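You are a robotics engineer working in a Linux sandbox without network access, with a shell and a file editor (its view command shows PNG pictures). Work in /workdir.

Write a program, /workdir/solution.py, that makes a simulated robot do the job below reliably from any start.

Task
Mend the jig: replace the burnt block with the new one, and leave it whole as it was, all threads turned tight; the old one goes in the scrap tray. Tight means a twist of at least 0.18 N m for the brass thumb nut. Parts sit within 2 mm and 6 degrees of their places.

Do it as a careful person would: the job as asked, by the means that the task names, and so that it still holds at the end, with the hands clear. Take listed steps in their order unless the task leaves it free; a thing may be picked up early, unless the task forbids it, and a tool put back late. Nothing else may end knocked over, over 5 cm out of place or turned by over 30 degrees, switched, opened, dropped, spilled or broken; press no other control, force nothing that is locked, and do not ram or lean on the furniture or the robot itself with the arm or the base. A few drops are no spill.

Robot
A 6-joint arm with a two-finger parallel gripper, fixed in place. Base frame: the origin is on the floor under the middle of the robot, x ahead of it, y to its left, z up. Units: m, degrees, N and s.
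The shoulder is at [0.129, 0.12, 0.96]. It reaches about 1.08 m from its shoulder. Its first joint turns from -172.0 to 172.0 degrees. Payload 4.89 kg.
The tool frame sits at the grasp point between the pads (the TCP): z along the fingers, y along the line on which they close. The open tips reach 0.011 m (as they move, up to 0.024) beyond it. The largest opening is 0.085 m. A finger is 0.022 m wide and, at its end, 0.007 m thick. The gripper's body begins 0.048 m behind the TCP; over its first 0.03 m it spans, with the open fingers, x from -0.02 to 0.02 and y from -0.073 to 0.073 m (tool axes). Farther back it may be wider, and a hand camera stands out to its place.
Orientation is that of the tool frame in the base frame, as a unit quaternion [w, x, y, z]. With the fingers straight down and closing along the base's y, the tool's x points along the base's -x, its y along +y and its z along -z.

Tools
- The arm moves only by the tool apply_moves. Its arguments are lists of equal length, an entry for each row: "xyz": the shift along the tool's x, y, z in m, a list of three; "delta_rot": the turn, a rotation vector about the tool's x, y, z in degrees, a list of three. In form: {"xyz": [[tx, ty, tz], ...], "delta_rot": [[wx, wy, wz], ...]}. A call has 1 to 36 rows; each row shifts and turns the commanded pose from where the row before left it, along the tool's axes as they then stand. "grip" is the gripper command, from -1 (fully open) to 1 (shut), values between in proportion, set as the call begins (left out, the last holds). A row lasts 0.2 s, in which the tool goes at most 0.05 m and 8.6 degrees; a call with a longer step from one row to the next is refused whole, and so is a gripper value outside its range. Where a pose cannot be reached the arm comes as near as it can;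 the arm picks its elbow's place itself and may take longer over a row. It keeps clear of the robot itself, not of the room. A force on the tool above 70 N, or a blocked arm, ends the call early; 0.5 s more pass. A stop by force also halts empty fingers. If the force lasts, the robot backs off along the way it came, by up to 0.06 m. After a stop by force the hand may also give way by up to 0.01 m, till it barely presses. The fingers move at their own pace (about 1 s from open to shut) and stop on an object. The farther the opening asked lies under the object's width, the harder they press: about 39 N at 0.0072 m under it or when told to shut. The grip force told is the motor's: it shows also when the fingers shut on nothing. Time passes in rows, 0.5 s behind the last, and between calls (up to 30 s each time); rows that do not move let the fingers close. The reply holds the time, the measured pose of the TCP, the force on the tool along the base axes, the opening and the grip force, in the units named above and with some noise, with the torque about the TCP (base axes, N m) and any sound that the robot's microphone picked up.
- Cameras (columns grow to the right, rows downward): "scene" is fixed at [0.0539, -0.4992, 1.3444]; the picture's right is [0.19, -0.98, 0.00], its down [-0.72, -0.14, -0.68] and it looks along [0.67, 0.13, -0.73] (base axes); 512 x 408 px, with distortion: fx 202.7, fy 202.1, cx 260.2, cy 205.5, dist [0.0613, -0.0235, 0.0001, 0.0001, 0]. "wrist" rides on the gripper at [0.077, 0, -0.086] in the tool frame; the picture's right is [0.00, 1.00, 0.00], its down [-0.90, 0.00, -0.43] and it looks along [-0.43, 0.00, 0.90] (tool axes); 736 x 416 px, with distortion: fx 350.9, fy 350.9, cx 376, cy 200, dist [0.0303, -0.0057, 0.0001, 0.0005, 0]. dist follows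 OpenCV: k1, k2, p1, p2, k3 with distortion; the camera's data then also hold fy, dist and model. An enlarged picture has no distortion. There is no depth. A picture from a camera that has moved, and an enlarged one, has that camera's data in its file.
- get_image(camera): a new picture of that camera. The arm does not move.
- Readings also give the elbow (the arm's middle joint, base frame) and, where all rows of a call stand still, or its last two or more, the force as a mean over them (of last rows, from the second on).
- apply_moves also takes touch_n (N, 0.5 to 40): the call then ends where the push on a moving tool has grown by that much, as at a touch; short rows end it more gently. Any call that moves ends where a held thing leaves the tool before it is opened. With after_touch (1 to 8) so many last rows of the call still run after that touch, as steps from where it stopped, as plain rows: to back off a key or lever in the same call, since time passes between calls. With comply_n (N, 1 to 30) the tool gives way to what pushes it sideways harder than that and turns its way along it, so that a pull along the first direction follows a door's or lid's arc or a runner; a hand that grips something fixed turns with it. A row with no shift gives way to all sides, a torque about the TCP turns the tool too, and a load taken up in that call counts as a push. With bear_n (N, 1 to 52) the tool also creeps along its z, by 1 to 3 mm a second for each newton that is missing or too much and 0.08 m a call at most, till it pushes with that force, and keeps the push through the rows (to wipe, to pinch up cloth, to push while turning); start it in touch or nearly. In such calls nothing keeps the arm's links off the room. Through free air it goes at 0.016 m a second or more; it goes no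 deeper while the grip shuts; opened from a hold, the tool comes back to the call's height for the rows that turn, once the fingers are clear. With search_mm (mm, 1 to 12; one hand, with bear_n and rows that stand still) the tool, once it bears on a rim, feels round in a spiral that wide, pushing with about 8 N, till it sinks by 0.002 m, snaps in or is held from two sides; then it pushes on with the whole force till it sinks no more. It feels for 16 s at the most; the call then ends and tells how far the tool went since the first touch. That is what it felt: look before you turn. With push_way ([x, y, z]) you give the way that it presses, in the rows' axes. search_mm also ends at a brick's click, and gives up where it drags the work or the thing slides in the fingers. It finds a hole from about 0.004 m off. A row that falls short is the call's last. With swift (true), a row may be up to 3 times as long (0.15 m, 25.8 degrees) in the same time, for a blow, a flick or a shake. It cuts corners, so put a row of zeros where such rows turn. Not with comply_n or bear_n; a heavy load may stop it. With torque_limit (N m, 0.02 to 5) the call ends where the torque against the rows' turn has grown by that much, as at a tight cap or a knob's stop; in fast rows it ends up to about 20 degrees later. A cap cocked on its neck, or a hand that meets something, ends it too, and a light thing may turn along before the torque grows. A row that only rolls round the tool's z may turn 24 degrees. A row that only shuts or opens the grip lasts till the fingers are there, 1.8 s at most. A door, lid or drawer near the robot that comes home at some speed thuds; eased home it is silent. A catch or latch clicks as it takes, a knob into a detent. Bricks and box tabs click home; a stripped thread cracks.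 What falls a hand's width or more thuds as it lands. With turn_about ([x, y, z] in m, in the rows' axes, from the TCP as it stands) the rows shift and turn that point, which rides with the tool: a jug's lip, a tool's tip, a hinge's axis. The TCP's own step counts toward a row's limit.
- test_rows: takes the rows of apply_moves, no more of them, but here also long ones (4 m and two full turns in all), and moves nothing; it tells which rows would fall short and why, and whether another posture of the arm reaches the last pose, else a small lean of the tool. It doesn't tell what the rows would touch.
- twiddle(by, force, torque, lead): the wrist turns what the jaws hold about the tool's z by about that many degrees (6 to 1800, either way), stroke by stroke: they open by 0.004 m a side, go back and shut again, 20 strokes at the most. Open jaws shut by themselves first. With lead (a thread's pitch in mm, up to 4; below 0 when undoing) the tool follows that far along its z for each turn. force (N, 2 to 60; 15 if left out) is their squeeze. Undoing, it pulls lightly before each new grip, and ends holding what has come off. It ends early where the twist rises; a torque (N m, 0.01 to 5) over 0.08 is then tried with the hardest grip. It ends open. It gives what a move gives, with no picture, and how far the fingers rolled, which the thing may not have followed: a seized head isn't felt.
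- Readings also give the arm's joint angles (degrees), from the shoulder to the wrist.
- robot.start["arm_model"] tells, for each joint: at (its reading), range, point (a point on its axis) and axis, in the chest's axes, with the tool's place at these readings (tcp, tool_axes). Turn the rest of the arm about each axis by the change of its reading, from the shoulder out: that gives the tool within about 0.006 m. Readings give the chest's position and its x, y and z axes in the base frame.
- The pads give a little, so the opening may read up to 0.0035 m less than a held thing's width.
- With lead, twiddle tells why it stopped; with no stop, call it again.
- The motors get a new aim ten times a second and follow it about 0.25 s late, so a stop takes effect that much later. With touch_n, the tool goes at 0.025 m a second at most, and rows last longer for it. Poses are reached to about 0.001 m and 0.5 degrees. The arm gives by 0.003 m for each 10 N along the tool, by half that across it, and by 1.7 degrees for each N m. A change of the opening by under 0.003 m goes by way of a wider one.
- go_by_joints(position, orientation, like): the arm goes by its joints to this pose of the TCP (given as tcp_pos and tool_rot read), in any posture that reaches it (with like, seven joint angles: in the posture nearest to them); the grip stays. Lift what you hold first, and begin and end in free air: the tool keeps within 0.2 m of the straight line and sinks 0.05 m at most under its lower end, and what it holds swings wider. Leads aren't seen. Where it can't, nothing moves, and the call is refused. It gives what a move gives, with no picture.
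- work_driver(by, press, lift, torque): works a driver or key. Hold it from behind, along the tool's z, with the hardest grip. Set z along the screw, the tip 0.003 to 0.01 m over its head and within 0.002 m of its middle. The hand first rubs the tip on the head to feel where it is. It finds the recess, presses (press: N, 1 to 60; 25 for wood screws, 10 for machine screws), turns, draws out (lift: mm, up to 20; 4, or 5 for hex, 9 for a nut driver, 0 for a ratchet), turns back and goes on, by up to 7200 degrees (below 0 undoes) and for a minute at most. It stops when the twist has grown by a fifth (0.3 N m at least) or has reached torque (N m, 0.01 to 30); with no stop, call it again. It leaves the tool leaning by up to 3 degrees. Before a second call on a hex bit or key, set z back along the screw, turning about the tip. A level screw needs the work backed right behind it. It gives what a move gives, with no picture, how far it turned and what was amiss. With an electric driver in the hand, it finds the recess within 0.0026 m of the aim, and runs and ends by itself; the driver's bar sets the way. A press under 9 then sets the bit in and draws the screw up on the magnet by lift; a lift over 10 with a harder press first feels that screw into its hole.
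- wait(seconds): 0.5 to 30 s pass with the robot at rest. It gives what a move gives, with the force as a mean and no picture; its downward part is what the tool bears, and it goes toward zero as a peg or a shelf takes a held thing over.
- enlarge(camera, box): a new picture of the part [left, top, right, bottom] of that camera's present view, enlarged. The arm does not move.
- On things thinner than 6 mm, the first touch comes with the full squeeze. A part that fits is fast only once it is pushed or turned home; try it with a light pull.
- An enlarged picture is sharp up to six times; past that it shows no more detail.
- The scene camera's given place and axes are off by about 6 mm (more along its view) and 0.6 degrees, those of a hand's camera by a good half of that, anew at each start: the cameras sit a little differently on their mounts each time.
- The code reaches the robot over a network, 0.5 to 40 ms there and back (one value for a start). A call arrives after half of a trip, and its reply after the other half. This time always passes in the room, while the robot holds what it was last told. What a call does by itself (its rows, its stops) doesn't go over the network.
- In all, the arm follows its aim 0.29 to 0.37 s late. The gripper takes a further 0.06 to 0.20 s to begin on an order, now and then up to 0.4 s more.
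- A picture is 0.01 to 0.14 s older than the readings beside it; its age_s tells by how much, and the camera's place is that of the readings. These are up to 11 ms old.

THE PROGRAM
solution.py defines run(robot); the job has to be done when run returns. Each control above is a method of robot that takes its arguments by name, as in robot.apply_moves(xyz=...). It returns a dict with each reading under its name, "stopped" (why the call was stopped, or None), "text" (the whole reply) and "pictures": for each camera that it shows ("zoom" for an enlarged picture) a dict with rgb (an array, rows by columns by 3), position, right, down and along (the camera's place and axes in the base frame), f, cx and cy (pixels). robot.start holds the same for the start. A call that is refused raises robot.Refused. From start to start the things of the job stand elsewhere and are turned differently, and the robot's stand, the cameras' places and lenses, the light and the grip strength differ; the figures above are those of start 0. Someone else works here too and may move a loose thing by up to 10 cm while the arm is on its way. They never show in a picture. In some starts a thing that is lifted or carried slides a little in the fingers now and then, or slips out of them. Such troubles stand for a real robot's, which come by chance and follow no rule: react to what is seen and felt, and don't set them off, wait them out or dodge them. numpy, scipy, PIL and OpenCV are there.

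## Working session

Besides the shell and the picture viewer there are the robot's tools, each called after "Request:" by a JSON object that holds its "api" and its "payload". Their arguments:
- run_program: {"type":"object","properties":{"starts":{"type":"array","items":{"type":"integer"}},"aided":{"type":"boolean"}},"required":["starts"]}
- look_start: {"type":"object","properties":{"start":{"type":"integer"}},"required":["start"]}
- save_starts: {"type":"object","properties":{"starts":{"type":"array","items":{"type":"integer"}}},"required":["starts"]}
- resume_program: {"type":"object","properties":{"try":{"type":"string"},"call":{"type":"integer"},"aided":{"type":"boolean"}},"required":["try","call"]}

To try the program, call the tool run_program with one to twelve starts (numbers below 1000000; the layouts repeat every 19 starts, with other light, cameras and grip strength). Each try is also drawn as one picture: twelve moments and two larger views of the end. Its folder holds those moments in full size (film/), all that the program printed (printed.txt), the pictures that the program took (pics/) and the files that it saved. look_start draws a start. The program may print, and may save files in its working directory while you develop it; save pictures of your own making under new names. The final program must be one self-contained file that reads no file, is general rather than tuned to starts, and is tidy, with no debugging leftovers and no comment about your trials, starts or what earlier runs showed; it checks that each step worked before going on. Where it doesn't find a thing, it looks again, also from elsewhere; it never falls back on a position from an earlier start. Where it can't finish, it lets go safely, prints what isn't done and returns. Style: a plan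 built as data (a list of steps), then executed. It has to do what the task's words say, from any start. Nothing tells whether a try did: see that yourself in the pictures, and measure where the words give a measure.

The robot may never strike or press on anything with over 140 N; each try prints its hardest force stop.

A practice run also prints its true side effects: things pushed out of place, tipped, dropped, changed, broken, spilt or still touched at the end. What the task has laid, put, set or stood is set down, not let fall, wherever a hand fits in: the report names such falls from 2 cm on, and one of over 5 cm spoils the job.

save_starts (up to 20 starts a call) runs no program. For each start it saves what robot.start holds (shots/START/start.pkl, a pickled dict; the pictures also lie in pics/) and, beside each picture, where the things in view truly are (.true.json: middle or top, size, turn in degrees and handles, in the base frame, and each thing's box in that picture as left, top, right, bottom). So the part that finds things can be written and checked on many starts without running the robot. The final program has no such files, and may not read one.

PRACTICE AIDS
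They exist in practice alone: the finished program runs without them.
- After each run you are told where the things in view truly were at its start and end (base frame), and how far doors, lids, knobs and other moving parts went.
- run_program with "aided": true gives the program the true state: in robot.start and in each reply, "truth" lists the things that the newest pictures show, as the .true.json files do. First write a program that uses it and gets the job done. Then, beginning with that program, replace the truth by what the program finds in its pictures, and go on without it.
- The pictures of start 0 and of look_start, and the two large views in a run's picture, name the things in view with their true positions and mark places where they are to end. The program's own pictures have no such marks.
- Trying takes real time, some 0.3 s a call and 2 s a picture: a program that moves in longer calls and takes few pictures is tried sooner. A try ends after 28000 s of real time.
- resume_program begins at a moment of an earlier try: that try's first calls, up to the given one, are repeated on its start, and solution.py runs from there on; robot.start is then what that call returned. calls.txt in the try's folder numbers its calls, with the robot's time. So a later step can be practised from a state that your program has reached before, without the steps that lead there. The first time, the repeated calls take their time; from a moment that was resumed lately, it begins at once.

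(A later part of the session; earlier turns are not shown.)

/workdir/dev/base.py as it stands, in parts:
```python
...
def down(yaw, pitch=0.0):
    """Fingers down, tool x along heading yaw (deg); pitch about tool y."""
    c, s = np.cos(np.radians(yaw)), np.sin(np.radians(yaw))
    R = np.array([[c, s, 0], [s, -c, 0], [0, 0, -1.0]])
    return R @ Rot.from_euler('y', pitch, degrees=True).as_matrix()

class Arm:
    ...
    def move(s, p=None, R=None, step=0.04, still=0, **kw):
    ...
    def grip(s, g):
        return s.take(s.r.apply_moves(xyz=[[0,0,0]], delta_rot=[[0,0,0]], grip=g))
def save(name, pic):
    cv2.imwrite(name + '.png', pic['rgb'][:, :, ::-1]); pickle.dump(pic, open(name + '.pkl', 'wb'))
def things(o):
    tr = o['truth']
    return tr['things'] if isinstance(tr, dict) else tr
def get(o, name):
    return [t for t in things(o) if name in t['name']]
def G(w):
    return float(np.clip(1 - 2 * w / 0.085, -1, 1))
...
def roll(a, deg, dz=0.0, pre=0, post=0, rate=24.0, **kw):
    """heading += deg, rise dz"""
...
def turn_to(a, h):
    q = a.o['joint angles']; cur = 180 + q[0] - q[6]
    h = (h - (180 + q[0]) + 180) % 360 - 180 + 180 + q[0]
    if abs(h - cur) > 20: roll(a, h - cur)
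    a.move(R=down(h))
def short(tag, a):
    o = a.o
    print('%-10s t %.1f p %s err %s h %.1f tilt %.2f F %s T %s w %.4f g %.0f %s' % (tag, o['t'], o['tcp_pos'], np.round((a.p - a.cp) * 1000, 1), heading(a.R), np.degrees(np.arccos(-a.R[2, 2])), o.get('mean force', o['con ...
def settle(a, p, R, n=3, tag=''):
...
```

```bash
cd /workdir; d=$(ls -d runs/* | tail -1); echo $d; cat $d/printed.txt
```

```text
runs/008_start4
arrive t 2.3 cmd [0. 0. 0.] err [-1.2  1.5 -1.2] [0.11 0.11 0.  ]
still t 3.1 cmd [0. 0. 0.] err [-1.2  1.8 -0.7] [-0.11  0.    0.  ]
still t 3.9 cmd [0. 0. 0.] err [-1.2  1.8 -0.7] [-0.11  0.    0.  ]
still t 4.8 cmd [0. 0. 0.] err [-1.2  1.8 -0.7] [-0.11  0.    0.  ]
still t 5.6 cmd [0. 0. 0.] err [-1.2  1.8 -0.7] [-0.11  0.    0.  ]
wait t 7.1 cmd [0. 0. 0.] err [-1.2  1.8 -0.7] [-0.11  0.    0.  ]
wait t 8.6 cmd [0. 0. 0.] err [-1.2  1.8 -0.7] [-0.11  0.    0.  ]
x+ t 9.4 cmd [0.2 0.  0. ] err [-0.4  1.3 -0.8] [0. 0. 0.]
x+ t 10.2 cmd [0.4 0.  0. ] err [-0.6  1.3 -0.7] [-0.11  0.    0.  ]
x+ t 11.1 cmd [0.6 0.  0. ] err [ 0.1  0.7 -0.6] [0. 0. 0.]
x+ t 11.9 cmd [0.8 0.  0. ] err [-0.1  0.7 -0.6] [0. 0. 0.]
x+ t 12.7 cmd [1. 0. 0.] err [0.7 0.3 0.5] [0. 0. 0.]
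x+ t 13.6 cmd [1.2 0.  0. ] err [0.5 0.3 0.5] [0. 0. 0.]
x+ t 14.4 cmd [1.4 0.  0. ] err [0.3 0.3 0.5] [0. 0. 0.]
x+ t 15.2 cmd [1.6 0.  0. ] err [0.1 0.3 0.5] [0. 0. 0.]
x- t 16.0 cmd [1.4 0.  0. ] err [-0.9 -0.2  0.5] [-0.11  0.    0.  ]
x- t 16.9 cmd [1.2 0.  0. ] err [-0.7 -0.2  0.4] [0. 0. 0.]
x- t 17.7 cmd [1. 0. 0.] err [-0.5 -0.2  0.4] [0. 0. 0.]
x- t 18.5 cmd [0.8 0.  0. ] err [-0.3 -0.2  0.4] [0. 0. 0.]
x- t 19.4 cmd [0.6 0.  0. ] err [-0.1 -0.2  0.4] [0. 0. 0.]
x- t 20.2 cmd [0.4 0.  0. ] err [ 0.1 -0.2  0.4] [0. 0. 0.]
x- t 21.0 cmd [0.2 0.  0. ] err [0.7 0.8 0.4] [-0.11  0.    0.  ]
x- t 21.8 cmd [0. 0. 0.] err [ 0.6  0.9 -0.5] [0. 0. 0.]
y+ t 22.6 cmd [0.  0.2 0. ] err [-0.4 -0.1 -0.6] [-0.11  0.    0.  ]
y+ t 23.5 cmd [0.  0.4 0. ] err [-0.4 -0.3 -0.6] [0. 0. 0.]
y+ t 24.3 cmd [0.  0.6 0. ] err [-0.1  0.7 -0.7] [-0.11  0.    0.  ]
y+ t 25.1 cmd [0.  0.8 0. ] err [-0.1  0.4 -0.7] [0. 0. 0.]
y+ t 25.9 cmd [0. 1. 0.] err [ 0.4  1.  -0.8] [-0.11  0.    0.  ]
y+ t 26.8 cmd [0.  1.2 0. ] err [-1.   0.2  0.6] [-0.11  0.    0.  ]
y+ t 27.6 cmd [0.  1.4 0. ] err [-1.   0.   0.5] [0. 0. 0.]
y+ t 28.4 cmd [0.  1.6 0. ] err [-0.6  0.7  0.5] [-0.11  0.    0.  ]
y- t 29.3 cmd [0.  1.4 0. ] err [-0.1 -0.3  0.4] [0. 0. 0.]
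y- t 30.1 cmd [0.  1.2 0. ] err [-0.1  0.   0.5] [-0.11  0.    0.  ]
y- t 30.9 cmd [0. 1. 0.] err [-0.1  0.4 -0.5] [0. 0. 0.]
y- t 31.8 cmd [0.  0.8 0. ] err [-0.1  0.6 -0.5] [-0.11  0.    0.  ]
y- t 32.6 cmd [0.  0.6 0. ] err [-0.1  0.8 -0.5] [0. 0. 0.]
y- t 33.4 cmd [0.  0.4 0. ] err [-0.1  0.8  0.5] [-0.11  0.    0.  ]
y- t 34.2 cmd [0.  0.2 0. ] err [ 0.2 -0.4  0.3] [0. 0. 0.]
y- t 35.1 cmd [0. 0. 0.] err [ 0.3 -0.2  0.4] [-0.11  0.    0.  ]
z- t 35.9 cmd [ 0.  0. -1.] err [-0.2  1.2  0.5] [-0.11  0.    0.  ]
z- t 36.7 cmd [ 0.  0. -2.] err [-0.3  1.2 -0.4] [0. 0. 0.]
z- t 37.5 cmd [ 0.  0. -3.] err [-0.1  1.2 -0.4] [-0.11  0.    0.  ]
z- t 38.4 cmd [ 0.  0. -4.] err [ 0.4 -0.5 -0.4] [0. 0. 0.]
z- t 39.2 cmd [ 0.  0. -5.] err [ 0.8  0.5 -0.3] [-0.11  0.    0.  ]
z- t 40.0 cmd [ 0.  0. -6.] err [ 0.9  0.5 -0.2] [-0.11  0.    0.  ]
z- t 40.9 cmd [ 0.  0. -7.] err [-0.1  1.2 -0.6] [-0.11  0.    0.  ]
z- t 41.7 cmd [ 0.  0. -8.] err [ 0.   1.1 -0.5] [-0.11  0.    0.  ]
up t 42.5 cmd [ 0.  0. 10.] err [0.4 2.  0. ] [-0.11  0.    0.  ]
   down t 44.3 cmd [0. 0. 0.] err [1.2 1.6 0.3] [0. 0. 0.]
up t 45.2 cmd [ 0.  0. 10.] err [ 0.6  0.8 -0.8] [-0.11  0.    0.  ]
   down t 47.0 cmd [0. 0. 0.] err [ 0.8 -0.6 -1.1] [0. 0. 0.]
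up t 47.8 cmd [ 0.  0. 10.] err [ 0.8 -0.5  0.5] [-0.11  0.    0.  ]
   down t 49.6 cmd [0. 0. 0.] err [-0.1  0.1 -0.8] [0. 0. 0.]
up t 50.5 cmd [ 0.  0. 10.] err [-0.3  0.4 -0.7] [-0.11  0.    0.  ]
   down t 52.3 cmd [0. 0. 0.] err [ 0.8  0.1 -0.7] [0. 0. 0.]
up t 53.1 cmd [ 0.  0. 10.] err [ 0.6  0.1 -0.1] [-0.11  0.    0.  ]
   down t 55.0 cmd [0. 0. 0.] err [ 0.   0.5 -0.1] [0. 0. 0.]
   slowdown t 60.6 cmd [0. 0. 0.] err [-0.3  1.3 -1.2] [0. 0. 0.]
   slowdown t 66.3 cmd [0. 0. 0.] err [ 1.   0.3 -1.7] [-0.11  0.    0.  ]
   slowdown t 71.9 cmd [0. 0. 0.] err [ 0.4  0.7 -2. ] [0. 0. 0.]
   slowdown t 77.6 cmd [0. 0. 0.] err [ 0.4 -0.7 -2.5] [0. 0. 0.]
   slowdown t 83.2 cmd [0. 0. 0.] err [-0.1  0.2 -3.2] [0. 0. 0.]
   down+still t 86.9 cmd [0. 0. 0.] err [ 0.   0.1 -5. ] [-0.11  0.    0.  ]
   down+still t 90.6 cmd [0. 0. 0.] err [ 0.   0.6 -4. ] [-0.11  0.    0.  ]
   down+still t 94.2 cmd [0. 0. 0.] err [-0.3  0.7 -3.9] [-0.11  0.    0.  ]
   down+still t 97.9 cmd [0. 0. 0.] err [ 0.5 -0.1 -4. ] [-0.11  0.    0.  ]
```

```bash
cd /workdir; sed -i 's/np.arccos(-a.R\[2, 2\])/np.arccos(min(1, -a.R[2, 2]))/' dev/base.py; cat > dev/e7.py <<'E'
def run(robot):
    a = Arm(robot)
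    s = robot.start
    pl = get(s, 'plate')[0]; J = np.array(pl['centre']); h = pl['yaw'] % 360
    u = down(h)[:, 0]; v = down(h - 90)[:, 0]; Z = np.array([0, 0, 1.0])
    def pic(n, cam='wrist'):
        p = robot.get_image(camera=cam); d = p['pictures'][cam]; d['tcp'] = a.p.copy(); d['R'] = a.R.copy(); d['truth'] = things(p); d['width'] = a.o['width']; save(n, d); return p
    def go(p, R=None, **kw):
        o = a.move(p, R, **kw)
        if np.linalg.norm(a.p - a.cp) > 0.004 or o['stopped']: print(o['text'])
    go(J + 0.15 * u + 0.08 * v + 0.2 * Z, down(h - 90)); p = pic('o1')
    go(J + 0.15 * u - 0.08 * v + 0.2 * Z); p = pic('o2'); pic('s1', 'scene')
    print('LEAF', get(p, 'leaflet'), J, h)
    go(J + 0.06 * Z); pic('c1')
    go(J + 0.06 * Z, down(h - 90, -28)); pic('c2')
    go(J + 0.09 * Z, down(h)); pic('c3')
    roll(a, 90); go(J + 0.06 * Z, down(h + 90)); pic('c4'); roll(a, -90)
    go(J + 0.12 * Z)
    p = pic('c5'); print('LEAF', get(p, 'leaflet'))
    T = np.array(get(s, 'tray')[0]['top']); go([T[0], T[1], 0.90]); p = pic('t1'); print('TRAY', get(s, 'tray')[0], get(p, 'tray')[:1])
    b = get(s, 'new')[0]; N = np.array(b['centre']); go([N[0], N[1], 0.88]); p = pic('b1'); print('NEW', b, get(p, 'new'))
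    b = (get(p, 'new') or [b])[0]; N = np.array(b['centre'])
    neutral = 180 + np.degrees(np.arctan2(N[1], N[0]))
    hb = (b['yaw'] - neutral + 90) % 180 - 90 + neutral
    turn_to(a, hb); go([N[0], N[1], 0.825], grip=G(0.05)); p = pic('b2'); print('NEW', get(p, 'new'))
    b = (get(p, 'new') or [b])[0]; N = np.array(b['centre'])
    go([N[0], N[1], 0.783]); p = pic('b3'); print('NEW', get(p, 'new'))
    a.grip(1); short('grip', a)
    def rel(n):
        p = pic(n); b = get(p, 'new')
        short(n, a)
        if b: print('   REL', np.round((np.array(b[0]['centre']) - a.p) @ a.R * 1000, 1), b[0]['yaw'], b[0]['tilt'], b[0]['centre'])
    go([N[0], N[1], 0.86]); rel('b4')
    go([J[0], J[1], 0.86]); turn_to(a, h); rel('b5')
    go([N[0], N[1], 0.86]); rel('b6')
    go([N[0], N[1], 0.795]); a.move([N[0], N[1], 0.778], step=0.002, touch_n=3); a.grip(G(0.045)); go([N[0], N[1], 0.86]); rel('b7')
E
cat dev/base.py dev/e7.py > solution.py
```

```text
(no output)
```

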